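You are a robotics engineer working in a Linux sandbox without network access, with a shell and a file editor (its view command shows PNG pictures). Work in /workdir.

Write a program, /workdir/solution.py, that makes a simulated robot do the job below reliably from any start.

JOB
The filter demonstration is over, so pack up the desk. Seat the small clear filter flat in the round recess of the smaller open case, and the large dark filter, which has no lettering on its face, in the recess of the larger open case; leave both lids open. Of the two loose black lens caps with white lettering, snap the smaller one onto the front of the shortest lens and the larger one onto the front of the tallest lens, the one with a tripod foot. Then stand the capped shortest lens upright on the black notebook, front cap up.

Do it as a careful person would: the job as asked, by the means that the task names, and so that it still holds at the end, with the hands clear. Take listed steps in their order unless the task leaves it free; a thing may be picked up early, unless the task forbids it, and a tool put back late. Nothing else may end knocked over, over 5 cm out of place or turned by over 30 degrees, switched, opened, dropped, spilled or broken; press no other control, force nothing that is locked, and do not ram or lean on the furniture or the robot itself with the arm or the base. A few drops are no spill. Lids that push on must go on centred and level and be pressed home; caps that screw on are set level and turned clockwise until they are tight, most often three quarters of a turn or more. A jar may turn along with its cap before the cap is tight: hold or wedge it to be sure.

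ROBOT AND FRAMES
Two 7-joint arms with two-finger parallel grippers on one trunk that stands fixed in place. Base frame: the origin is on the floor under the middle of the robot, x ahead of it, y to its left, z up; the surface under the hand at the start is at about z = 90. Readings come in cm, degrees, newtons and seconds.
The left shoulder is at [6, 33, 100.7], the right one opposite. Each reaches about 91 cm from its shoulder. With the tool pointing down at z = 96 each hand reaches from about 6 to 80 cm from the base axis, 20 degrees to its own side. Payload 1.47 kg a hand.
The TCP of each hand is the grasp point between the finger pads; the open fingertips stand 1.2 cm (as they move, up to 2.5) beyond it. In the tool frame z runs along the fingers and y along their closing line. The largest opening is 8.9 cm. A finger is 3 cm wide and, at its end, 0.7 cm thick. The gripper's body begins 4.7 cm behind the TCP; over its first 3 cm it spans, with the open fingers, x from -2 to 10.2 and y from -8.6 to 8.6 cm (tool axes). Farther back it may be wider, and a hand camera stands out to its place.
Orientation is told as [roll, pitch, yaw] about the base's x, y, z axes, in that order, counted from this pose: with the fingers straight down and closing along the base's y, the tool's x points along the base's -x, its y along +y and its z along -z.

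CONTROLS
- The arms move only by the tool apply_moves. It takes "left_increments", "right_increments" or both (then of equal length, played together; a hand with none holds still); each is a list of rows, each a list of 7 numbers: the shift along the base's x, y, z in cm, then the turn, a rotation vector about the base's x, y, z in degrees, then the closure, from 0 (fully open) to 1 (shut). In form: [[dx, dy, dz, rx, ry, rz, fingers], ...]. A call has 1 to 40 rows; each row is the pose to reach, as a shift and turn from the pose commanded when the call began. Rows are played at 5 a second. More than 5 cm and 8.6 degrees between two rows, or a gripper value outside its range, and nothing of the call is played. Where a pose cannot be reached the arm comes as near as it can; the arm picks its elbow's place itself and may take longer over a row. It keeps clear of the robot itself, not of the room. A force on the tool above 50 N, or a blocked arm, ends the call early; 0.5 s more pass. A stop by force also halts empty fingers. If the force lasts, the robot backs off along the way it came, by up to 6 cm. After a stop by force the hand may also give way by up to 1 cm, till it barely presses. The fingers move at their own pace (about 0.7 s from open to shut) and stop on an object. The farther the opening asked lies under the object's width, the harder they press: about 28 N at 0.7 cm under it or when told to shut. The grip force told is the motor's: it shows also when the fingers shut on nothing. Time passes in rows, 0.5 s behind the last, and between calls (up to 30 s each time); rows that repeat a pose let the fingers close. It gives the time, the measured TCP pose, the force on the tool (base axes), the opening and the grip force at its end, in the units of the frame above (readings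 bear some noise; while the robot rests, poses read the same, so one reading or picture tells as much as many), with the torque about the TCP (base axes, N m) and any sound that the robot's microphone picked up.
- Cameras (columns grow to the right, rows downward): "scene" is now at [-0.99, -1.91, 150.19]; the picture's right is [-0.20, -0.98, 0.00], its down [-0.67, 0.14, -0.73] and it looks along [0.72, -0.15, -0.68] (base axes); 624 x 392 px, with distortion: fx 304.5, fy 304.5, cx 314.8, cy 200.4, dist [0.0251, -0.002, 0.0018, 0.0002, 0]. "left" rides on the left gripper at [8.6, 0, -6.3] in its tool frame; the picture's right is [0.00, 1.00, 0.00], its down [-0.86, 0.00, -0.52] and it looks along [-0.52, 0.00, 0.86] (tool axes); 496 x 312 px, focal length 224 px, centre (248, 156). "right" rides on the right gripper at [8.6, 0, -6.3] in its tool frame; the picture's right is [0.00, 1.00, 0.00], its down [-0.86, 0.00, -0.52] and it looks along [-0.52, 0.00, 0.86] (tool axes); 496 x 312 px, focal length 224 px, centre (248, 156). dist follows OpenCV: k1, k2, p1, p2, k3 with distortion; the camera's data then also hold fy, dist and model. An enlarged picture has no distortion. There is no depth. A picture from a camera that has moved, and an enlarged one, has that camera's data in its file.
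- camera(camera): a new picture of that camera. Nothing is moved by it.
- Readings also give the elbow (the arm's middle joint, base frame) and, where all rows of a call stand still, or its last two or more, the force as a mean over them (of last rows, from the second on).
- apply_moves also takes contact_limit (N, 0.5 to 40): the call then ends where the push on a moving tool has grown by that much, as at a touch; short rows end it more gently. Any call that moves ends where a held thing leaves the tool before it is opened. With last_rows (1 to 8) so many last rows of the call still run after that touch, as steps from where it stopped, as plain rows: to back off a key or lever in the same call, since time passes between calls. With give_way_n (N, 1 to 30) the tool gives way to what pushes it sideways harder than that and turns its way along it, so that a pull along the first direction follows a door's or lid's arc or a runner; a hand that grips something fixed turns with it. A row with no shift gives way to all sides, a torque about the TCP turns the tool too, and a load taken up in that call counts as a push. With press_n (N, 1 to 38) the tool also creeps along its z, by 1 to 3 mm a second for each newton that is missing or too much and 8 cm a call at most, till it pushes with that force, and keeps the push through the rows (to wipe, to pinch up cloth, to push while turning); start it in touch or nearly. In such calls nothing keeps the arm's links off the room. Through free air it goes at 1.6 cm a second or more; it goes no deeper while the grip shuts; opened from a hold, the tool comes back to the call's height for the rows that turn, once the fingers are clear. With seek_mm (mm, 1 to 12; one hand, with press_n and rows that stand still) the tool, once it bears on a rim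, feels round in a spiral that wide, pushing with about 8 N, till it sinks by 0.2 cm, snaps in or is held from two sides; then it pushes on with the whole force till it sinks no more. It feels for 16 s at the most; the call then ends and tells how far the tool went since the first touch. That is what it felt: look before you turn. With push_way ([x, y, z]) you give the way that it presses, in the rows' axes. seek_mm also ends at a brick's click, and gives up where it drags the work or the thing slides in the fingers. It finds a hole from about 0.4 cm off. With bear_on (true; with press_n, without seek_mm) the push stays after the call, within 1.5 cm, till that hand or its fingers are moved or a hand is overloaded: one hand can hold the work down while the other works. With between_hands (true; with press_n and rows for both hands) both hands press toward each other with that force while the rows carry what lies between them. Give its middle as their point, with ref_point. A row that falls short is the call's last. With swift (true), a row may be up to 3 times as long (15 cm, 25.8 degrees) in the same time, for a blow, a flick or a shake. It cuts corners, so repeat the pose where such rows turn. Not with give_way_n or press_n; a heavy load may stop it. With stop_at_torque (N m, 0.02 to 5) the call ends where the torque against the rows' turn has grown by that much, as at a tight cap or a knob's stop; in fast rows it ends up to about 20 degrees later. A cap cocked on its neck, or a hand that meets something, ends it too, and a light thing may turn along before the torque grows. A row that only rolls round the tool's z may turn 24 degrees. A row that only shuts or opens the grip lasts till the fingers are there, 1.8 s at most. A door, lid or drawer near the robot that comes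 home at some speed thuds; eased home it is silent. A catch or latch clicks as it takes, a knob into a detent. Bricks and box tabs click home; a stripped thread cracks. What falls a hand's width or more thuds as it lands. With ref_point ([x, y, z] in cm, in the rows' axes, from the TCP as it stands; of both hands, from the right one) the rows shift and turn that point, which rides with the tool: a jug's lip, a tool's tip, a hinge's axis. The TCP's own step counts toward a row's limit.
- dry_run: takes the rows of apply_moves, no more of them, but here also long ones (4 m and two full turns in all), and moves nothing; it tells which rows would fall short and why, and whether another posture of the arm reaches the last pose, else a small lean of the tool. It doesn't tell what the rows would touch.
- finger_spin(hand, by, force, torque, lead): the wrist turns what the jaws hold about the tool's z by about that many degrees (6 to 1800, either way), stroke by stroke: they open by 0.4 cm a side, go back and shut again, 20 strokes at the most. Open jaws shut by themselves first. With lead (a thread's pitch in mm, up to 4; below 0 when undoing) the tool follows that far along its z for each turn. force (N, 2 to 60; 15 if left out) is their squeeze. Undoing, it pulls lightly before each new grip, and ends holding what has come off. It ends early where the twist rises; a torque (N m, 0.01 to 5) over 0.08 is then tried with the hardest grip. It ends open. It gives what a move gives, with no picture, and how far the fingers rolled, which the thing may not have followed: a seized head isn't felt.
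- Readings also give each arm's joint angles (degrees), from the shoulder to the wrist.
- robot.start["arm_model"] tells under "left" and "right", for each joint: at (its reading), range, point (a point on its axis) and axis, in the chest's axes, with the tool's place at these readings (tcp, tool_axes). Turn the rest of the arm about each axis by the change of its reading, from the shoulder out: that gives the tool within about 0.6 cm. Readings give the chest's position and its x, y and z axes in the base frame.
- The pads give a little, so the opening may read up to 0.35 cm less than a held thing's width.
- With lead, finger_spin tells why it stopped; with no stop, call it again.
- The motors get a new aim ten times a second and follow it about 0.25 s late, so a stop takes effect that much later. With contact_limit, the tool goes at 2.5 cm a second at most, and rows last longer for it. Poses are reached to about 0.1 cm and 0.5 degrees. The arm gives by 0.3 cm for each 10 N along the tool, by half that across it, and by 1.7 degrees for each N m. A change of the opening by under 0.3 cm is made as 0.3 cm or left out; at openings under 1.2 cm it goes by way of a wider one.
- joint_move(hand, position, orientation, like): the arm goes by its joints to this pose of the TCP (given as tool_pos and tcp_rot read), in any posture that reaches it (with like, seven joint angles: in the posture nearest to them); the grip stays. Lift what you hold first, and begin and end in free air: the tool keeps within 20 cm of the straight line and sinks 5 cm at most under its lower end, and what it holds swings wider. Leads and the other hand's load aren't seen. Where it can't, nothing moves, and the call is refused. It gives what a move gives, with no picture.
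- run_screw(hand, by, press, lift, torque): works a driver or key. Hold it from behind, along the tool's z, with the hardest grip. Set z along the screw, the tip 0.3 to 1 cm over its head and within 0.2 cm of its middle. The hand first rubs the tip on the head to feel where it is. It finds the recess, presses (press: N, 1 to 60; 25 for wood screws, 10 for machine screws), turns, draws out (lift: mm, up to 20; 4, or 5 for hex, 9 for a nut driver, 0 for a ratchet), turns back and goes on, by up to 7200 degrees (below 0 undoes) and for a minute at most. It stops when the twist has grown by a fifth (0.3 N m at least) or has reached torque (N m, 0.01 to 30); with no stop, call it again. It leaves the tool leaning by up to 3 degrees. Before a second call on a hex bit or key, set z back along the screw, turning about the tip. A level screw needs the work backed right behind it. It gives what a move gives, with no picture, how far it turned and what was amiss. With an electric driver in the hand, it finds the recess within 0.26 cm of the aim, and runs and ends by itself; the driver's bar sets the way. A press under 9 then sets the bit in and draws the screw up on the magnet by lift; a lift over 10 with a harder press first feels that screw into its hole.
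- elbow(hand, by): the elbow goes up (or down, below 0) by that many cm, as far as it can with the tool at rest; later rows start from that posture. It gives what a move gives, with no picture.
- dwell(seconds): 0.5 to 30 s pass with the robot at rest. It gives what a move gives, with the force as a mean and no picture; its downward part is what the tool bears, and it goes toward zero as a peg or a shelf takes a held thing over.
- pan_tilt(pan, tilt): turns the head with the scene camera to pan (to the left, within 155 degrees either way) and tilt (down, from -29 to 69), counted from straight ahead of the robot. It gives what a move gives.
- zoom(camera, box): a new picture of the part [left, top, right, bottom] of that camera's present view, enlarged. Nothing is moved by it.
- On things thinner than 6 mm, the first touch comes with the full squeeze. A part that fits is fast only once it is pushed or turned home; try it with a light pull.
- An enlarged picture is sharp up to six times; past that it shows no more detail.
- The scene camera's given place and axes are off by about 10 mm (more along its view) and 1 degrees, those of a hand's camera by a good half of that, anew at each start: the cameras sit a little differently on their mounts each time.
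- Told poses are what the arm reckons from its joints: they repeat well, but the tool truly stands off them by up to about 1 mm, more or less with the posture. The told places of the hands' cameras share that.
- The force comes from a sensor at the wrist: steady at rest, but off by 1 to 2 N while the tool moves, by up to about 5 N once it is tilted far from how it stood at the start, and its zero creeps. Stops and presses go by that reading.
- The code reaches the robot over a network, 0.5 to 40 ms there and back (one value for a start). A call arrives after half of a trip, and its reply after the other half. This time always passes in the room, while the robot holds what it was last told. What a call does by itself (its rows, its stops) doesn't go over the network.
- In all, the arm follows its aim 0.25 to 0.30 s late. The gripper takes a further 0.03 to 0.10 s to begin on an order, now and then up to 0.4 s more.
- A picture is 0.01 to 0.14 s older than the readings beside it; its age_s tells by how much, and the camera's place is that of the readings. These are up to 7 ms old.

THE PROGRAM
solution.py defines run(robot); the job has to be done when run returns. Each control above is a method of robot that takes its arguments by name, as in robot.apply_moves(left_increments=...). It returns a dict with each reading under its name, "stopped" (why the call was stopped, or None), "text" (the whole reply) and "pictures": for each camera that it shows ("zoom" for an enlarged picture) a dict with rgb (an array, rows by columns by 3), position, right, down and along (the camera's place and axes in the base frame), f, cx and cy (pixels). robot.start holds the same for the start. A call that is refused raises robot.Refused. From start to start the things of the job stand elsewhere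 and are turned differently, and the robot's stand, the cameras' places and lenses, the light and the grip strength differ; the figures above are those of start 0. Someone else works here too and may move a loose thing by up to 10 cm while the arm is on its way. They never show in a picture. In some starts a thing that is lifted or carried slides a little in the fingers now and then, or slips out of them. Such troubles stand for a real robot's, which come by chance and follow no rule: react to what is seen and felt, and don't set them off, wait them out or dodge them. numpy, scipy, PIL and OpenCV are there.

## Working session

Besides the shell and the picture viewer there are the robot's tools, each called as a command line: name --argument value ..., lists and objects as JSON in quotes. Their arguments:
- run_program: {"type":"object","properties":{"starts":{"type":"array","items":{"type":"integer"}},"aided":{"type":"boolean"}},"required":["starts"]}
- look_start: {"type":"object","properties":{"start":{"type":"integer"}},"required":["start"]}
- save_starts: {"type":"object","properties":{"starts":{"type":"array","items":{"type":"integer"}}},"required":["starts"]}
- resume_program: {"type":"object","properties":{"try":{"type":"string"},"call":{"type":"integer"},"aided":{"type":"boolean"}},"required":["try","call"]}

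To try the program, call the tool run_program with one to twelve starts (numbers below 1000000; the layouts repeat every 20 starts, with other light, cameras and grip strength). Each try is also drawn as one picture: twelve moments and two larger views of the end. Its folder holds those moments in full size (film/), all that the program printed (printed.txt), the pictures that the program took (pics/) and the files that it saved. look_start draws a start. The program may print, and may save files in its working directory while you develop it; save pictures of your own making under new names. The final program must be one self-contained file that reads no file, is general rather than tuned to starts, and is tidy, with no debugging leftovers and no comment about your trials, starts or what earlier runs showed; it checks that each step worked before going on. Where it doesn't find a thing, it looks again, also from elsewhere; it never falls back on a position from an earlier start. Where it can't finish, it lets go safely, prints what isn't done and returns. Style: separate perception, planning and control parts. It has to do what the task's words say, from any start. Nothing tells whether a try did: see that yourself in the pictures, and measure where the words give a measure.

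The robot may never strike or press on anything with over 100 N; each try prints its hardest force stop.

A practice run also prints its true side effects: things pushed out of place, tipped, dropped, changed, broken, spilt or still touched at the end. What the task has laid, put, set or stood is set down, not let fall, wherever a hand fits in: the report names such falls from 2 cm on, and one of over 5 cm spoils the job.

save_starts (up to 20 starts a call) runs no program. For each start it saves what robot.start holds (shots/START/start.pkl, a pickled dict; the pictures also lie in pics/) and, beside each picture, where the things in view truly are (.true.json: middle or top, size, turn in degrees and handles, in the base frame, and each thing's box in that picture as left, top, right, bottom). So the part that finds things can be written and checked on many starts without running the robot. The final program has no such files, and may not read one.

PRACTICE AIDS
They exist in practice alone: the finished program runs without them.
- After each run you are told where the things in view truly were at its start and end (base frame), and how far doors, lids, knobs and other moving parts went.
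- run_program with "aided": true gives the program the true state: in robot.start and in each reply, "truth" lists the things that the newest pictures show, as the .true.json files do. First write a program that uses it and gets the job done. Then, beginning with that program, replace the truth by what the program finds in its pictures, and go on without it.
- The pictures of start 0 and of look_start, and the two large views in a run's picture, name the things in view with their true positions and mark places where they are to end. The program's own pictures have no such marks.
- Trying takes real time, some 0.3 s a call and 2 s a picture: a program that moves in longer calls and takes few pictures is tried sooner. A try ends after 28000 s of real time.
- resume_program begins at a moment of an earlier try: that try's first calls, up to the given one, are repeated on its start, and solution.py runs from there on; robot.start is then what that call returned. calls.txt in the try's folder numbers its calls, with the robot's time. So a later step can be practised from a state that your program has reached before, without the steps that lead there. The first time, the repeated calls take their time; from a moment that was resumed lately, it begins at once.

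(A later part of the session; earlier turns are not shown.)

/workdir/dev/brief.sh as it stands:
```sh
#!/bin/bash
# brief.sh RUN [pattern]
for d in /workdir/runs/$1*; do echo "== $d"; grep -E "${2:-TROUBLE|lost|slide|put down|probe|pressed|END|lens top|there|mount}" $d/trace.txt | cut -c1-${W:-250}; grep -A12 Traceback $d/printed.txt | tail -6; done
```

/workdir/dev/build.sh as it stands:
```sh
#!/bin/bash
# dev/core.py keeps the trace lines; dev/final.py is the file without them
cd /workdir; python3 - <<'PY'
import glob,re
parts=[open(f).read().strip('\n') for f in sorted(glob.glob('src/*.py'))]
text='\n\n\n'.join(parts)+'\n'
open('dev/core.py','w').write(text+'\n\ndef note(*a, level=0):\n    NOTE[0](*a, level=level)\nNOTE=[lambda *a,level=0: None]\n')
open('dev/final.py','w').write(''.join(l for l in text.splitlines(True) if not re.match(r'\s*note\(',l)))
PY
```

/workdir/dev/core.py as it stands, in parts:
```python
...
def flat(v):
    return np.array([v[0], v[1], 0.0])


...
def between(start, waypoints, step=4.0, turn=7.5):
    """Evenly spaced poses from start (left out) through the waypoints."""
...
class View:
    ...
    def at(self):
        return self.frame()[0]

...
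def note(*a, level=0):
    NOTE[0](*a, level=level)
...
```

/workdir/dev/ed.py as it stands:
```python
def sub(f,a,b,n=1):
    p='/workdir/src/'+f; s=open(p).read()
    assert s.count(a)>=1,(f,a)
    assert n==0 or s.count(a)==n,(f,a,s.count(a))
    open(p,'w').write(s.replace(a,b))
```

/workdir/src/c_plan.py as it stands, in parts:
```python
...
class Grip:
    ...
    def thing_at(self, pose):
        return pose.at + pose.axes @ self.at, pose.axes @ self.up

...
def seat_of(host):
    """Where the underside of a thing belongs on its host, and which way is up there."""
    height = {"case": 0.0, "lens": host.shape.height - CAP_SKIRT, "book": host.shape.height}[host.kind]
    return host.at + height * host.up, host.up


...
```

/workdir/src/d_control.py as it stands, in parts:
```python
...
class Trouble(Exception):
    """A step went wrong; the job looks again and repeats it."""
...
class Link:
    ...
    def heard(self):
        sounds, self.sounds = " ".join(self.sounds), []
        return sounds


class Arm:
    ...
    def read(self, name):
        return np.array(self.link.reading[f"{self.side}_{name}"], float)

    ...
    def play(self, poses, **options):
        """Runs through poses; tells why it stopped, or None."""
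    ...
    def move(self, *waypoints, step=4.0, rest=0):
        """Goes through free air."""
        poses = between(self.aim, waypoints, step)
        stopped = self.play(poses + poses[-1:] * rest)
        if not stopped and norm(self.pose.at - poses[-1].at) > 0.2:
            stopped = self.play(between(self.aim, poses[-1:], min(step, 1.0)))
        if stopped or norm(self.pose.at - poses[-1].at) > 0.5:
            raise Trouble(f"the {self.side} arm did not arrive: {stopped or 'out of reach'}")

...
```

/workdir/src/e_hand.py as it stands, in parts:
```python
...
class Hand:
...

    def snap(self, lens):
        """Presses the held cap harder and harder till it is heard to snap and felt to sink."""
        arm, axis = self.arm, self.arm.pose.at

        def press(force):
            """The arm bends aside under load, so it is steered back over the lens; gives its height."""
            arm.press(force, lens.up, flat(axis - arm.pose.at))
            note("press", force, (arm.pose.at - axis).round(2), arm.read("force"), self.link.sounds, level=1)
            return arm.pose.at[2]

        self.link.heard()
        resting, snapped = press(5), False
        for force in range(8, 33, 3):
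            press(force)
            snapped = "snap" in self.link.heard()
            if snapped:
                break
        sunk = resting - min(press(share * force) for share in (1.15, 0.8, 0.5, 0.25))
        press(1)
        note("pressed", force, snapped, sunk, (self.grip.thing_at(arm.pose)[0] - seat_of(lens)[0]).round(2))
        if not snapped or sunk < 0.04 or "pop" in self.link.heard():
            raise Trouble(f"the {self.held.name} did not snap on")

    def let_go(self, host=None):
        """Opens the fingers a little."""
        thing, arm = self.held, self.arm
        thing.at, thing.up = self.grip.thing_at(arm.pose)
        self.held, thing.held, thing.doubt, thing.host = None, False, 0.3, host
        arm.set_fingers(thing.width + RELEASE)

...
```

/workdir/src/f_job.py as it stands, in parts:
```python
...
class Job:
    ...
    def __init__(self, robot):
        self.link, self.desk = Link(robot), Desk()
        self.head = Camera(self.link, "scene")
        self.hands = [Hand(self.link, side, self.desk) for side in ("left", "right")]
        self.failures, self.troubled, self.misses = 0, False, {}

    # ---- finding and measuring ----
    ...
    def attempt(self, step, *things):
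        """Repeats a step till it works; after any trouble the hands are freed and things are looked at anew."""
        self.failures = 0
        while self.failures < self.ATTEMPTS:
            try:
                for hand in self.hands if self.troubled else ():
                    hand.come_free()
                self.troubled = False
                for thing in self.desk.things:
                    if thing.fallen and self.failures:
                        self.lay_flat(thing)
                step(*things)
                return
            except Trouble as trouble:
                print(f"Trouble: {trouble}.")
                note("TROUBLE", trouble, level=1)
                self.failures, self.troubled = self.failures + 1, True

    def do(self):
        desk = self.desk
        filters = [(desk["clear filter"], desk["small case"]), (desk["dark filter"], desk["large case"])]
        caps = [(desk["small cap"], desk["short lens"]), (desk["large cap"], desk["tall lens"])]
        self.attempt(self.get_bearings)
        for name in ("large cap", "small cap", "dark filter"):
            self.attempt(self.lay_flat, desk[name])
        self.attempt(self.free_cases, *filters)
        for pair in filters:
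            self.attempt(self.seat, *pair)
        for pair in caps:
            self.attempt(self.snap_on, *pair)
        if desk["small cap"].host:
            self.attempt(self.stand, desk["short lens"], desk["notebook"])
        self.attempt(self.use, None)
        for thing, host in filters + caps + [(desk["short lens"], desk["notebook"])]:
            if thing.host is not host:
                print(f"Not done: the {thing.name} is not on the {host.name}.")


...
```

```bash
cd /workdir/dev; python3 - <<'E'
from ed import sub
sub('d_control.py','''        """Goes through free air."""
        poses = between(self.aim, waypoints, step)
        stopped = self.play(poses + poses[-1:] * rest)
''','''        """Goes through free air, and rests for so many rows at each waypoint."""
        poses = [pose for start, goal in zip((self.aim,) + waypoints, waypoints)
                 for pose in between(start, [goal], step) + [goal] * rest]
        stopped = self.play(poses)
''')
sub('f_job.py','''                print(f"Trouble: {trouble}.")
''','''                note("print")
''')
sub('f_job.py','''                note("print")
                note("TROUBLE", trouble, level=1)
''','''                note("TROUBLE", trouble, level=1)
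                self.reasons[things[0] if things else None] = trouble
''')
sub('f_job.py','''        self.failures, self.troubled, self.misses = 0, False, {}
''','''        self.failures, self.troubled, self.misses, self.reasons = 0, False, {}, {}
''')
sub('f_job.py','''                print(f"Not done: the {thing.name} is not on the {host.name}.")
''','''                print(f"Not done: putting the {thing.name} on the {host.name}; {self.reasons.get(thing, 'not begun')}.")
''')
E
cd ..; bash dev/build.sh
```

```text
(no output)
```

run_program --starts '[45,46,47,42]' --aided true

```text
start 45: the program ran to its end; ended at 781 s after 522 calls; force stops 0; side effects: none; picture: runs/023_start45/film.png
truly, at the start (base frame, cm): 58mm UV filter middle [32.8, 3.6, 90.3], turned 166.0 degrees; 58mm UV filter case top [55.9, 14.8, 90.3], turned 65.0 degrees; 77mm polarizing filter middle [39.0, -3.0, 90.2], turned -90.0 degrees; 77mm polarizing filter case top [54.0, -3.0, 90.3], turned 90.0 degrees; standard prime lens middle [48.0, -16.0, 93.6], turned -90.0 degrees; telephoto zoom lens middle [52.0, 25.0, 101.5], turned -90.0 degrees; standard prime rear cap middle [48.0, -16.0, 90.7], turned -90.0 degrees; notebook middle [52.0, -33.0, 90.6], turned -90.0 degrees; telephoto lens focus ring middle [52.0, 25.0, 107.3], turned to 0.0 degrees (shut 0.0, open 110.0); telephoto lens zoom ring middle [52.0, 25.0, 102.5], turned to 0.0 degrees (shut 0.0, open 80.0); tripod collar middle [52.0, 23.6, 97.2], turned to 0.0 degrees (shut 0.0, open 90.0); telephoto zoom front cap middle [38.0, 25.0, 90.4], turned -90.0 degrees; 77mm polarizer ring middle [39.0, -3.0, 90.6], turned to -0.0 degrees (shut 0.0, open 360.0); telephoto zoom rear cap middle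 [52.0, 25.0, 90.7], turned -90.0 degrees; 58mm UV filter case middle [55.9, 14.8, 90.4], turned 65.0 degrees; standard lens focus ring middle [48.0, -16.0, 94.9], turned to 0.0 degrees (shut 0.0, open 110.0)
truly, at the end (base frame, cm): 58mm UV filter middle [57.5, 10.9, 90.7], turned -158.0 degrees; 58mm UV filter case top [57.5, 10.9, 90.3], turned 66.0 degrees; 77mm polarizing filter middle [54.0, -3.0, 90.5], turned -60.0 degrees; 77mm polarizing filter case top [54.0, -3.0, 90.3], turned 90.0 degrees; standard prime lens middle [52.2, -33.0, 94.9], turned -92.0 degrees; telephoto zoom lens middle [52.1, 25.0, 101.5], turned -90.0 degrees; standard prime rear cap middle [52.2, -33.0, 92.0], turned -92.0 degrees; notebook middle [52.0, -33.0, 90.6], turned -90.0 degrees
truly, parts that move: telephoto lens focus ring turns from 0 (shut) to 110 (open) degrees: 0 at the start, 0 to 0 on the way, 0 at the end; telephoto lens zoom ring turns from 0 (shut) to 80 (open) degrees: 0 at the start, 0 to 0 on the way, 0 at the end; tripod collar turns from 0 (shut) to 90 (open) degrees: 0 at the start, 0 to 0 on the way, 0 at the end; 77mm polarizer ring turns from 0 (shut) to 360 (open) degrees: -0 at the start, -0.1 to -0 on the way, -0.1 at the end; standard lens focus ring turns from 0 (shut) to 110 (open) degrees: 0 at the start, 0 to 0 on the way, 0 at the end; 58mm UV filter case lid turns from 0 (shut) to 175 (open) degrees: 175 at the start, 175 to 175 on the way, 175 at the end; 77mm polarizing filter case lid turns from 0 (shut) to 175 (open) degrees: 175 at the start, 175 to 175 on the way, 175 at the end; 58mm neutral density filter case lid turns from 0 (shut) to 175 (open) degrees: -0 at the start, -0 to -0 on the way, -0 at the end
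cpu 17 pics 89

start 46: the program ran to its end; ended at 822 s after 530 calls; force stops 0; side effects: none; picture: runs/023_start46/film.png
truly, at the start (base frame, cm): 58mm UV filter middle [39.4, 10.6, 90.3], turned 168.0 degrees; 58mm UV filter case top [62.4, 14.8, 90.3], turned 168.0 degrees; 77mm polarizing filter middle [39.0, -8.0, 90.2], turned -90.0 degrees; 77mm polarizing filter case top [54.0, -8.0, 90.3], turned 90.0 degrees; standard prime lens middle [48.0, -21.0, 93.6], turned -90.0 degrees; telephoto zoom lens middle [52.0, 20.0, 101.5], turned -90.0 degrees; standard prime rear cap middle [48.0, -21.0, 90.7], turned -90.0 degrees; notebook middle [52.0, -38.0, 90.6], turned -90.0 degrees; telephoto lens focus ring middle [52.0, 20.0, 107.3], turned to 0.0 degrees (shut 0.0, open 110.0); telephoto lens zoom ring middle [52.0, 20.0, 102.5], turned to 0.0 degrees (shut 0.0, open 80.0); tripod collar middle [52.0, 18.6, 97.2], turned to 0.0 degrees (shut 0.0, open 90.0); telephoto zoom front cap middle [38.0, 20.0, 90.4], turned -90.0 degrees; telephoto zoom rear cap middle [52.0, 20.0, 90.7], turned -90.0 degrees; 77mm polarizer ring middle [39.0, -8.0, 90.6], turned to -0.0 degrees (shut 0.0, open 360.0); standard lens focus ring middle [48.0, -21.0, 94.9], turned to 0.0 degrees (shut 0.0, open 110.0); standard prime front cap middle [37.0, -24.0, 90.4], turned -90.0 degrees
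truly, at the end (base frame, cm): 58mm UV filter middle [65.3, 14.7, 90.7], turned 136.0 degrees; 58mm UV filter case top [65.3, 14.7, 90.3], turned 169.0 degrees; 77mm polarizing filter middle [54.0, -8.0, 90.5], turned -91.0 degrees; 77mm polarizing filter case top [54.0, -8.0, 90.3], turned 90.0 degrees; standard prime lens middle [52.4, -38.1, 94.9], turned -92.0 degrees; telephoto zoom lens middle [52.0, 20.0, 101.5], turned -90.0 degrees; standard prime rear cap middle [52.4, -38.1, 92.0], turned -92.0 degrees; notebook middle [52.0, -38.0, 90.6], turned -90.0 degrees
truly, parts that move: telephoto lens focus ring turns from 0 (shut) to 110 (open) degrees: 0 at the start, 0 to 0 on the way, 0 at the end; telephoto lens zoom ring turns from 0 (shut) to 80 (open) degrees: 0 at the start, 0 to 0 on the way, 0 at the end; tripod collar turns from 0 (shut) to 90 (open) degrees: 0 at the start, 0 to 0 on the way, 0 at the end; 77mm polarizer ring turns from 0 (shut) to 360 (open) degrees: -0 at the start, -0.2 to -0 on the way, -0.1 at the end; standard lens focus ring turns from 0 (shut) to 110 (open) degrees: 0 at the start, 0 to 0.2 on the way, 0.2 at the end; 77mm polarizing filter case lid turns from 0 (shut) to 175 (open) degrees: 175 at the start, 175 to 175 on the way, 175 at the end; 58mm UV filter case lid turns from 0 (shut) to 175 (open) degrees: 175 at the start, 175 to 175 on the way, 175 at the end; 58mm neutral density filter case lid turns from 0 (shut) to 175 (open) degrees: -0 at the start, -0 to -0 on the way, -0 at the end
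cpu 24 pics 90

start 47: the program ran to its end; ended at 1001 s after 644 calls; force stops 0; side effects: none; picture: runs/023_start47/film.png
truly, at the start (base frame, cm): 58mm UV filter middle [39.7, 3.7, 90.3], turned -165.0 degrees; 58mm UV filter case top [72.5, 11.3, 90.7], turned -43.0 degrees; 77mm polarizing filter middle [44.0, -3.0, 90.2], turned -90.0 degrees; 77mm polarizing filter case top [58.9, -3.1, 90.6], turned 91.0 degrees; standard prime lens middle [53.0, -16.0, 93.6], turned -90.0 degrees; telephoto zoom lens middle [57.0, 25.0, 101.5], turned -90.0 degrees; standard prime rear cap middle [53.0, -16.0, 90.7], turned -90.0 degrees; notebook middle [57.0, -33.0, 90.6], turned -90.0 degrees; telephoto lens focus ring middle [57.0, 25.0, 107.3], turned to 0.0 degrees (shut 0.0, open 110.0); telephoto lens zoom ring middle [57.0, 25.0, 102.5], turned to 0.0 degrees (shut 0.0, open 80.0); standard prime front cap middle [42.0, -19.0, 90.4], turned -90.0 degrees; standard lens focus ring middle [53.0, -16.0, 94.9], turned to 0.0 degrees (shut 0.0, open 110.0); 77mm polarizer ring middle [44.0, -3.0, 90.6], turned to 0.0 degrees (shut 0.0, open 360.0); telephoto zoom front cap middle [43.0, 25.0, 90.4], turned -90.0 degrees; tripod collar middle [57.0, 23.6, 97.2], turned to 0.0 degrees (shut 0.0, open 90.0)
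truly, at the end (base frame, cm): 58mm UV filter middle [71.3, 15.1, 90.7], turned -109.0 degrees; 58mm UV filter case top [71.4, 15.2, 90.3], turned -41.0 degrees; 77mm polarizing filter middle [58.9, -3.0, 90.5], turned -52.0 degrees; 77mm polarizing filter case top [58.9, -3.0, 90.3], turned 92.0 degrees; standard prime lens middle [57.2, -33.0, 94.9], turned -89.0 degrees; telephoto zoom lens middle [57.0, 25.0, 101.5], turned -90.0 degrees; standard prime rear cap middle [57.2, -33.0, 92.0], turned -89.0 degrees; notebook middle [57.0, -33.0, 90.6], turned -90.0 degrees
truly, parts that move: telephoto lens focus ring turns from 0 (shut) to 110 (open) degrees: 0 at the start, 0 to 0 on the way, 0 at the end; telephoto lens zoom ring turns from 0 (shut) to 80 (open) degrees: 0 at the start, 0 to 0 on the way, 0 at the end; standard lens focus ring turns from 0 (shut) to 110 (open) degrees: 0 at the start, 0 to 0 on the way, 0 at the end; 77mm polarizer ring turns from 0 (shut) to 360 (open) degrees: 0 at the start, -0.2 to 0.1 on the way, -0.2 at the end; tripod collar turns from 0 (shut) to 90 (open) degrees: 0 at the start, 0 to 0 on the way, 0 at the end; 58mm UV filter case lid turns from 0 (shut) to 175 (open) degrees: 175 at the start, 175 to 175 on the way, 175 at the end; 77mm polarizing filter case lid turns from 0 (shut) to 175 (open) degrees: 175 at the start, 175 to 175 on the way, 175 at the end; 58mm neutral density filter case lid turns from 0 (shut) to 175 (open) degrees: -0 at the start, -0 to -0 on the way, -0 at the end
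cpu 31 pics 114

start 42: the program ran to its end; ended at 1003 s after 694 calls; force stops 0; side effects: none; picture: runs/023_start42/film.png
truly, at the start (base frame, cm): 58mm UV filter middle [42.3, 10.9, 90.3], turned -146.0 degrees; 58mm UV filter case top [66.3, 20.4, 90.3], turned -94.0 degrees; 77mm polarizing filter middle [39.0, 2.0, 90.2], turned -90.0 degrees; 77mm polarizing filter case top [54.0, 2.0, 90.3], turned 90.0 degrees; standard prime lens middle [48.0, -11.0, 93.6], turned -90.0 degrees; telephoto zoom lens middle [52.0, 30.0, 101.5], turned -90.0 degrees; standard prime rear cap middle [48.0, -11.0, 90.7], turned -90.0 degrees; notebook middle [51.1, -26.7, 90.6], turned -87.0 degrees; telephoto lens focus ring middle [52.0, 30.0, 107.3], turned to 0.0 degrees (shut 0.0, open 110.0); standard lens focus ring middle [48.0, -11.0, 94.9], turned to 0.0 degrees (shut 0.0, open 110.0); telephoto lens zoom ring middle [52.0, 30.0, 102.5], turned to 0.0 degrees (shut 0.0, open 80.0); standard prime front cap middle [37.0, -14.0, 90.4], turned -90.0 degrees; 77mm polarizer ring middle [39.0, 2.0, 90.6], turned to -0.0 degrees (shut 0.0, open 360.0); tripod collar middle [52.0, 28.6, 97.2], turned to 0.0 degrees (shut 0.0, open 90.0); telephoto zoom front cap middle [38.0, 30.0, 90.4], turned -90.0 degrees
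truly, at the end (base frame, cm): 58mm UV filter middle [66.3, 20.5, 90.7], turned -145.0 degrees; 58mm UV filter case top [66.3, 20.5, 90.3], turned -94.0 degrees; 77mm polarizing filter middle [53.9, 2.0, 90.5], turned -80.0 degrees; 77mm polarizing filter case top [53.9, 2.0, 90.3], turned 90.0 degrees; standard prime lens middle [51.5, -26.9, 94.9], turned -90.0 degrees; telephoto zoom lens middle [52.1, 30.0, 101.5], turned -90.0 degrees; standard prime rear cap middle [51.5, -26.9, 92.0], turned -90.0 degrees; notebook middle [51.1, -26.7, 90.6], turned -87.0 degrees
truly, parts that move: telephoto lens focus ring turns from 0 (shut) to 110 (open) degrees: 0 at the start, 0 to 0 on the way, 0 at the end; standard lens focus ring turns from 0 (shut) to 110 (open) degrees: 0 at the start, 0 to 0.1 on the way, 0.1 at the end; telephoto lens zoom ring turns from 0 (shut) to 80 (open) degrees: 0 at the start, 0 to 0 on the way, 0 at the end; 77mm polarizer ring turns from 0 (shut) to 360 (open) degrees: -0 at the start, -0.2 to 0.4 on the way, 0 at the end; tripod collar turns from 0 (shut) to 90 (open) degrees: 0 at the start, 0 to 0 on the way, 0 at the end; 58mm UV filter case lid turns from 0 (shut) to 175 (open) degrees: 175 at the start, 175 to 175 on the way, 175 at the end; 77mm polarizing filter case lid turns from 0 (shut) to 175 (open) degrees: 175 at the start, 175 to 175 on the way, 175 at the end; 58mm neutral density filter case lid turns from 0 (shut) to 175 (open) degrees: -0 at the start, -0 to -0 on the way, -0 at the end
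cpu 17 pics 110
```

```bash
cd /workdir; W=270 dev/brief.sh 023 'TROUBLE|END|probe|pressed|fell|put down|slide'; grep " press " runs/023_start42/trace.txt | cut -c1-90 | head -14
```

```text
== /workdir/runs/023_start42
206s #31 TROUBLE the small case could not be measured
373s #47 probe clear filter 0.35 0.65 0.01
423s #54 TROUBLE the fingers missed the dark filter
538s #67 probe dark filter 0.38 0.81 0.10
546s #68 TROUBLE the dark filter did not lie flat in its recess
559s #68 put down dark filter [41.9 2.0 t0 z90.0 y-72.0] [41.9  1.9 90. ] 0.03
700s #81 probe dark filter 0.36 0.75 0.05
804s #91 pressed 20 True 0.17 [-0.02 -0.12  0.01]
928s #101 pressed 20 True 0.23 [ 0.08  0.09 -0.05]
END clear filter: [0.  0.  0.3] t0/0 z[90.3, 91.0] | dark filter: [0.  0.  0.1] t0/0 z[90.3, 90.8] | small cap: [0.  0.  2.9] t0/0 z[97.4, 98.2] | large cap: [ 0.   0.  10.8] t0/0 z[112.0, 112.7] | short lens: [ 0.4 -0.2  4.3] t0/0 z[92.1, 97.6]
== /workdir/runs/023_start45
216s #33 slide small case [55.9 14.8 t0 z90.0 y65.0] [ 1.6 -3.9  0. ] 4.89 left (merit 1.34 yaw 120 lean 30)
380s #50 probe clear filter 0.37 0.68 0.02
477s #60 probe dark filter 0.37 0.75 0.05
594s #70 pressed 20 True 0.25 [-0.11  0.06  0.02]
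706s #80 pressed 20 True 0.23 [ 0.07 -0.03 -0.08]
END clear filter: [0.  0.  0.3] t0/0 z[90.3, 91.0] | dark filter: [0.  0.  0.1] t0/0 z[90.3, 90.8] | small cap: [0.  0.  2.9] t0/0 z[97.4, 98.2] | large cap: [ 0.   0.  10.8] t0/0 z[112.0, 112.7] | short lens: [0.2 0.  4.3] t0/0 z[92.1, 97.6]
== /workdir/runs/023_start46
230s #34 slide small case [62.4 14.8 t0 z90.0 y168.0] [3. 0. 0.] 5.25 left (merit 4.09 yaw 132 lean 15)
420s #51 probe clear filter 0.36 0.70 0.05
528s #61 probe dark filter 0.32 0.71 0.06
633s #71 pressed 20 True 0.17 [-0.22  0.08  0.01]
747s #81 pressed 20 True 0.18 [-0.02  0.05 -0.04]
END clear filter: [0.  0.  0.3] t0/0 z[90.3, 91.0] | dark filter: [0.  0.  0.1] t0/0 z[90.3, 90.8] | small cap: [0.  0.  2.9] t0/0 z[97.4, 98.2] | large cap: [ 0.   0.  10.8] t0/0 z[112.0, 112.7] | short lens: [ 0.4 -0.1  4.3] t0/0 z[92.1, 97.6]
== /workdir/runs/023_start47
240s #37 slide small case [72.5 11.3 t5 z90.0 y-43.0] [0. 3. 0.] 8.02 left (merit 3.68 yaw 202 lean 15)
303s #44 slide small case [72.5 14.2 t0 z90.0 y-42.0] [-1.1  1.1  0. ] 5.33 left (merit 3.65 yaw 214 lean 15)
462s #61 probe clear filter 0.35 0.67 0.03
559s #71 probe dark filter 0.34 0.82 0.14
567s #72 TROUBLE the dark filter did not lie flat in its recess
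580s #72 put down dark filter [46.7 -3.0 t0 z90.0 y-79.0] [46.7 -3.  90. ] 0.08
702s #85 probe dark filter 0.35 0.71 0.03
806s #95 pressed 14 True 0.22 [-0.04 -0.32  0.02]
925s #105 pressed 20 True 0.15 [-0.08  0.14  0.01]
END clear filter: [-0.1 -0.1  0.3] t0/0 z[90.3, 91.0] | dark filter: [0.  0.  0.1] t0/0 z[90.3, 90.8] | small cap: [0.  0.  2.9] t0/0 z[97.4, 98.2] | large cap: [ 0.   0.  10.8] t0/0 z[112.0, 112.7] | short lens: [0.2 0.  4.3] t0/0 z[92.1, 97.6]
788s #91 press 5 [ 0.05  0.06 -0.11] [ 0.8 -0.2  4.6] []
790s #91 press 8 [ 0.06  0.04 -0.12] [0.6 0.5 7.4] []
792s #91 press 11 [ 0.04  0.02 -0.14] [ 0.  -0.4 14.2] []
793s #91 press 14 [ 0.06  0.03 -0.14] [ 0.  -0.1 15. ] []
795s #91 press 17 [ 0.05  0.03 -0.15] [ 0.7 -0.3 17.7] []
796s #91 press 20 [ 0.02  0.04 -0.26] [-0.1 -1.  19.6] ['snap']
798s #91 press 23.00 [ 0.05  0.04 -0.28] [-1.  -0.2 22.5] []
799s #91 press 16.00 [ 0.02  0.02 -0.27] [ 2.7  1.6 15.2] []
801s #91 press 10.00 [-0.04 -0.06 -0.26] [ 3.8  2.1 10.2] []
802s #91 press 5.00 [-0.14 -0.08 -0.26] [2.6 1.3 4.9] []
804s #91 press 1 [-0.1  -0.05 -0.22] [1.1 0.9 0.4] []
913s #101 press 5 [ 0.01 -0.01 -0.07] [-0.9  0.1  4.4] []
915s #101 press 8 [-0.02 -0.01 -0.09] [-0.3  0.1  7.4] []
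916s #101 press 11 [ 0.03 -0.02 -0.09] [-1.5  0.1 11.9] []
```

```bash
cd /workdir; grep -hE "(touches|probe|held|true-grip|gripped).*" runs/023_start4{2,7}/trace.txt | grep -A1 -E "dark" | grep -v "^--" | cut -c1-260; grep -B3 "could not be measured" runs/023_start42/trace.txt | cut -c1-200
```

```text
422s #54 gripped dark filter left 6.96 0.0
489s #64 gripped dark filter left 7.87 23.7
491s #65 held dark filter [-0.1  -0.01  0.01] 0.79 free [-0.16  0.01  0.04] [-0.2  0.2] 0.86 0.74
491s #65    true-grip [ 0.04 -0.   -0.09] tilt 0
496s #67 held dark filter [-0.06  0.01  0.  ] 0.75 free [-0.41  0.01  0.08] [-2.1  0.1] 0.80 0.74
496s #67    true-grip [-0.   -0.05 -0.  ] tilt 0
521s #67 touches dark filter [[-0.0, -0.03, -0.02], [-0.13, 0.04, 0.02], [0.07, -0.14, 0.06], [0.12, 0.01, 0.03], [-0.07, 0.11, 0.05]] -> [-0.   -0.03 -0.02]
538s #67 probe dark filter 0.38 0.81 0.10
544s #67 gripped dark filter left 7.87 22.3
546s #68 held dark filter [-0.07  0.05  0.01] 0.74 free [-0.36 -0.01  0.06] [-2.5 -1. ] 0.68 0.74
546s #68    true-grip [ 0.    0.01 -0.01] tilt 1
649s #78 gripped dark filter right 7.92 23.0
651s #79 held dark filter [-0.11 -0.05  0.  ] 0.72 free [-0.14  0.07 -0.03] [-1.   1.6] 0.91 0.75
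651s #79    true-grip [ 0.14  0.   -0.11] tilt 0
655s #81 held dark filter [-0.08 -0.02  0.01] 0.51 free [-0.43 -0.15  0.13] [-1.5 -1. ] 0.89 0.77
655s #81    true-grip [ 0.13  0.03 -0.05] tilt 0
682s #81 touches dark filter [[0.02, -0.01, -0.04], [-0.09, -0.08, -0.0], [0.08, -0.05, 0.06], [0.09, 0.09, -0.0], [-0.09, -0.01, -0.04]] -> [-0.04 -0.01 -0.04]
700s #81 probe dark filter 0.36 0.75 0.05
751s #88 gripped small cap right 6.05 22.9
514s #68 gripped dark filter left 7.72 24.6
515s #69 held dark filter [-0.07 -0.   -0.  ] 0.63 free [ 0.02 -0.02 -0.15] [-6.5  1.8] 0.77 0.71
515s #69    true-grip [-0.03  0.   -0.06] tilt 0
520s #71 held dark filter [-0.16  0.01 -0.  ] 0.64 free [-0.29  0.01  0.  ] [-1.3 -0.1] 0.86 0.72
520s #71    true-grip [ 0.02  0.   -0.07] tilt 1
542s #71 touches dark filter [[0.03, -0.04, 0.02], [-0.17, -0.04, 0.02], [0.02, -0.09, 0.11], [0.12, 0.02, 0.13], [0.04, 0.11, 0.1]] -> [-0.07 -0.04  0.02]
559s #71 probe dark filter 0.34 0.82 0.14
565s #71 gripped dark filter left 7.72 24.5
567s #72 held dark filter [-0.15  0.06 -0.  ] 0.59 free [-0.34  0.03  0.03] [-1.2 -0.5] 0.86 0.72
567s #72    true-grip [ 0.02  0.   -0.03] tilt 1
648s #82 gripped dark filter left 7.93 22.9
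651s #83 held dark filter [-0.04 -0.02 -0.  ] 0.87 free [-0.2   0.02  0.01] [-1.4  0.6] 0.77 0.74
651s #83    true-grip [ 0.08 -0.02 -0.02] tilt 0
655s #85 held dark filter [-0.05  0.01 -0.  ] 0.74 free [-0.29  0.04  0.04] [-1.6  0.2] 0.85 0.74
655s #85    true-grip [ 0.01 -0.02 -0.09] tilt 0
680s #85 touches dark filter [[0.03, -0.03, -0.08], [-0.18, -0.02, 0.01], [0.05, -0.11, 0.02], [0.1, 0.07, 0.02], [0.02, 0.07, 0.02]] -> [ 0.03 -0.03 -0.08]
702s #85 probe dark filter 0.35 0.71 0.03
760s #92 gripped small cap right 6.03 21.8
200s #30 go left [((65.8), (22.2), (99.6), 108), ((65.1), (19.1), (99.6), 228), ((65.1), (19.1), (99.3), 228)]
206s #31 recognise small case [66.33 20.27 90.36] 1.00 1.00
206s #31 measured small case [66.3 20.4 t0 z90.0 y-94.0] (0.04,-0.08,90.46 t0.3 s0.90 v1.00) (0.02,-0.11,90.36 t0.0 s0.49 v1.00)
206s #31 TROUBLE the small case could not be measured
```

```bash
cd /workdir; grep -hE "mount|desk height|measured" runs/023_start42/trace.txt | cut -c1-200 | head -12; grep -hE "desk height" runs/02[13]*/trace.txt | tr '\n' ' '; grep -hE "measured (small|large) case" runs/02[13]*/trace.txt | grep -oE "t0 z90.0.*" | awk '{print $4,$6,$10}' | tr '\n' ' '
```

```text
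41s #3 desk height 90.01
65s #9 mount [ 0.294 -0.518 -0.315  0.     0.005  0.002] large case [54.0 2.0 t0 z90.0 y90.0] (-0.01,-0.04,90.33 t0.2 s0.99 v1.00)
102s #16 mount [-0.141 -0.467  0.338 -0.002 -0.004 -0.003] large case [54.0 2.0 t0 z90.0 y90.0] (-0.03,-0.05,90.33 t0.3 s0.97 v1.00)
126s #19 measured tall lens [52.0 30.0 t0 z90.8 y-90.0] (-0.00,-0.07,90.01 t0.1 s0.82 v1.00) (0.03,-0.08,90.01 t0.0 s0.81 v1.00)
143s #22 measured large cap [38.0 30.0 t0 z90.0 y-90.0] (-0.02,-0.05,89.99 t1.4 s0.90 v1.00) (-0.00,-0.04,90.00 t0.0 s0.81 v1.00)
165s #25 measured small cap [37.0 -14.0 t0 z90.0 y-90.0] (-0.03,-0.06,90.04 t2.8 s0.93 v1.00) (-0.02,-0.08,90.00 t0.0 s0.82 v1.00)
181s #28 measured dark filter [39.0 2.0 t0 z90.0 y-90.0] (-0.05,-0.08,89.98 t0.8 s0.88 v1.00) (-0.05,-0.07,89.99 t0.0 s0.88 v1.00)
206s #31 measured small case [66.3 20.4 t0 z90.0 y-94.0] (0.04,-0.08,90.46 t0.3 s0.90 v1.00) (0.02,-0.11,90.36 t0.0 s0.49 v1.00)
206s #31 TROUBLE the small case could not be measured
223s #34 measured small case [66.3 20.4 t0 z90.0 y-94.0] (0.02,-0.05,90.40 t0.2 s0.94 v1.00) (0.00,-0.05,90.37 t0.0 s0.95 v1.00)
240s #37 measured large case [54.0 2.0 t0 z90.0 y90.0] (-0.02,-0.05,90.33 t0.2 s0.99 v1.00) (-0.02,-0.05,90.33 t0.0 s0.99 v1.00)
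257s #40 measured small case [66.3 20.4 t0 z90.0 y-94.0] (0.02,-0.06,90.36 t0.3 s0.92 v1.00) (0.01,-0.06,90.35 t0.0 s0.89 v1.00)
31s #2 desk height 89.97 33s #3 desk height 89.99 30s #2 desk height 90.00 35s #4 desk height 89.99 32s #2 desk height 90.01 42s #6 desk height 90.01 41s #3 desk height 90.01 36s #2 desk height 90.00 40s #3 desk height 89.99 36s #2 desk height 89.98 (-0.03,0.02,90.27 s1.00 s1.00 (-0.02,-0.08,90.28 s1.00 s1.00 (-0.02,0.02,90.28 s1.00 s1.00 (-0.03,-0.09,90.30 s1.00 s1.00 (0.03,-0.02,90.23 s0.88 s0.88 (-0.01,-0.05,90.26 s1.00 s1.00 (0.02,-0.07,90.32 s0.88 s0.91 (0.00,-0.06,90.32 s0.98 s0.98 (0.00,-0.05,90.26 s0.99 s0.99 (-0.03,-0.04,90.28 s1.00 s1.00 (0.01,0.02,90.29 s1.00 s1.00 (0.00,0.01,90.33 s0.99 s0.99 (0.03,0.02,90.31 s1.00 s1.00 (-0.03,0.02,90.30 s0.94 s0.95 (0.03,0.03,90.33 s1.00 s1.00 (-0.03,0.02,90.33 s1.00 s1.00 (-0.00,0.04,90.34 s1.00 s1.00 (-0.03,0.04,90.34 s0.98 s0.98 (0.02,0.06,90.34 s1.00 s1.00 (0.01,0.04,90.32 s0.99 s1.00 (0.01,0.04,90.35 s0.97 s0.97 (0.04,-0.08,90.46 s0.90 s0.49 (0.02,-0.05,90.40 s0.94 s0.95 (-0.02,-0.05,90.33 s0.99 s0.99 (0.02,-0.06,90.36 s0.92 s0.89 (-0.03,-0.04,90.29 s0.99 s0.99 (-0.02,-0.05,90.34 s0.99 s0.97 (-0.01,-0.03,90.34 s0.99 s0.99 (-0.06,-0.04,90.34 s0.99 s0.99 (-0.07,0.00,90.32 s0.99 s0.99 (0.03,0.01,90.30 s1.00 s1.00 (-0.01,0.01,90.35 s0.99 s0.99 (0.05,-0.04,90.34 s1.00 s1.00 (0.01,0.01,90.32 s1.00 s1.00 (0.04,-0.03,90.34 s1.00 s1.00 (0.02,0.01,90.33 s1.00 s1.00 (0.01,0.01,90.36 s1.00 s1.00 (-0.15,-0.05,90.36 s0.86 s0.53 (0.02,0.05,90.32 s0.93 s0.93 (-0.11,-0.07,90.31 s1.00 s1.00 (0.03,0.07,90.30 s0.90 s0.89 (-0.10,-0.06,90.32 s0.98 s0.97 (0.03,-0.04,90.37 s0.98 s0.97 (0.03,0.00,90.38 s0.95 s0.94 (-0.00,-0.04,90.40 s0.98 s0.89 (0.03,0.02,90.37 s0.96 s0.96 (-0.01,-0.03,90.37 s0.99 s0.99 (0.04,0.00,90.35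 s0.91 s0.91 (0.06,-0.04,90.38 s0.96 s0.96 (0.04,-0.05,90.37 s0.95 s0.96 
```

```bash
cd /workdir/dev; python3 - <<'E'
s=open('/workdir/src/e_hand.py').read()
i=s.index('    def snap(self'); j=s.index('    def let_go')
s=s[:i]+'''    def snap(self, lens):
        """Presses the held cap harder and harder till it is heard to snap and felt to sink.

        The arm bends aside under load, so it is steered back over the lens, and the other way as it eases off."""
        arm, axis, steered, heights = self.arm, self.arm.pose.at, np.zeros(3), []
        self.link.heard()
        for force in range(5, 33, 3):
            back = flat(axis - arm.pose.at)
            arm.press(force, lens.up, back)
            steered, heights = steered + back, heights + [arm.pose.at[2]]
            note("press", force, (arm.pose.at - axis).round(2), arm.read("force"), self.link.sounds, level=1)
            snapped = "snap" in self.link.heard()
            if snapped:
                break
        arm.press(force + 3, lens.up)
        sunk = heights[0] - arm.pose.at[2]
        for lighter in np.linspace(force, 1, 4)[1:]:
            arm.press(float(lighter), lens.up, -steered / 3)
            note("press", lighter, (arm.pose.at - axis).round(2), arm.read("force"), self.link.sounds, level=1)
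        note("pressed", force, snapped, sunk, (self.grip.thing_at(arm.pose)[0] - seat_of(lens)[0]).round(2))
        if not snapped or sunk < 0.04 or "pop" in self.link.heard():
            raise Trouble(f"the {self.held.name} did not snap on")

'''+s[j:]
open('/workdir/src/e_hand.py','w').write(s)
E
cd ..; bash dev/build.sh
```

```text
(no output)
```

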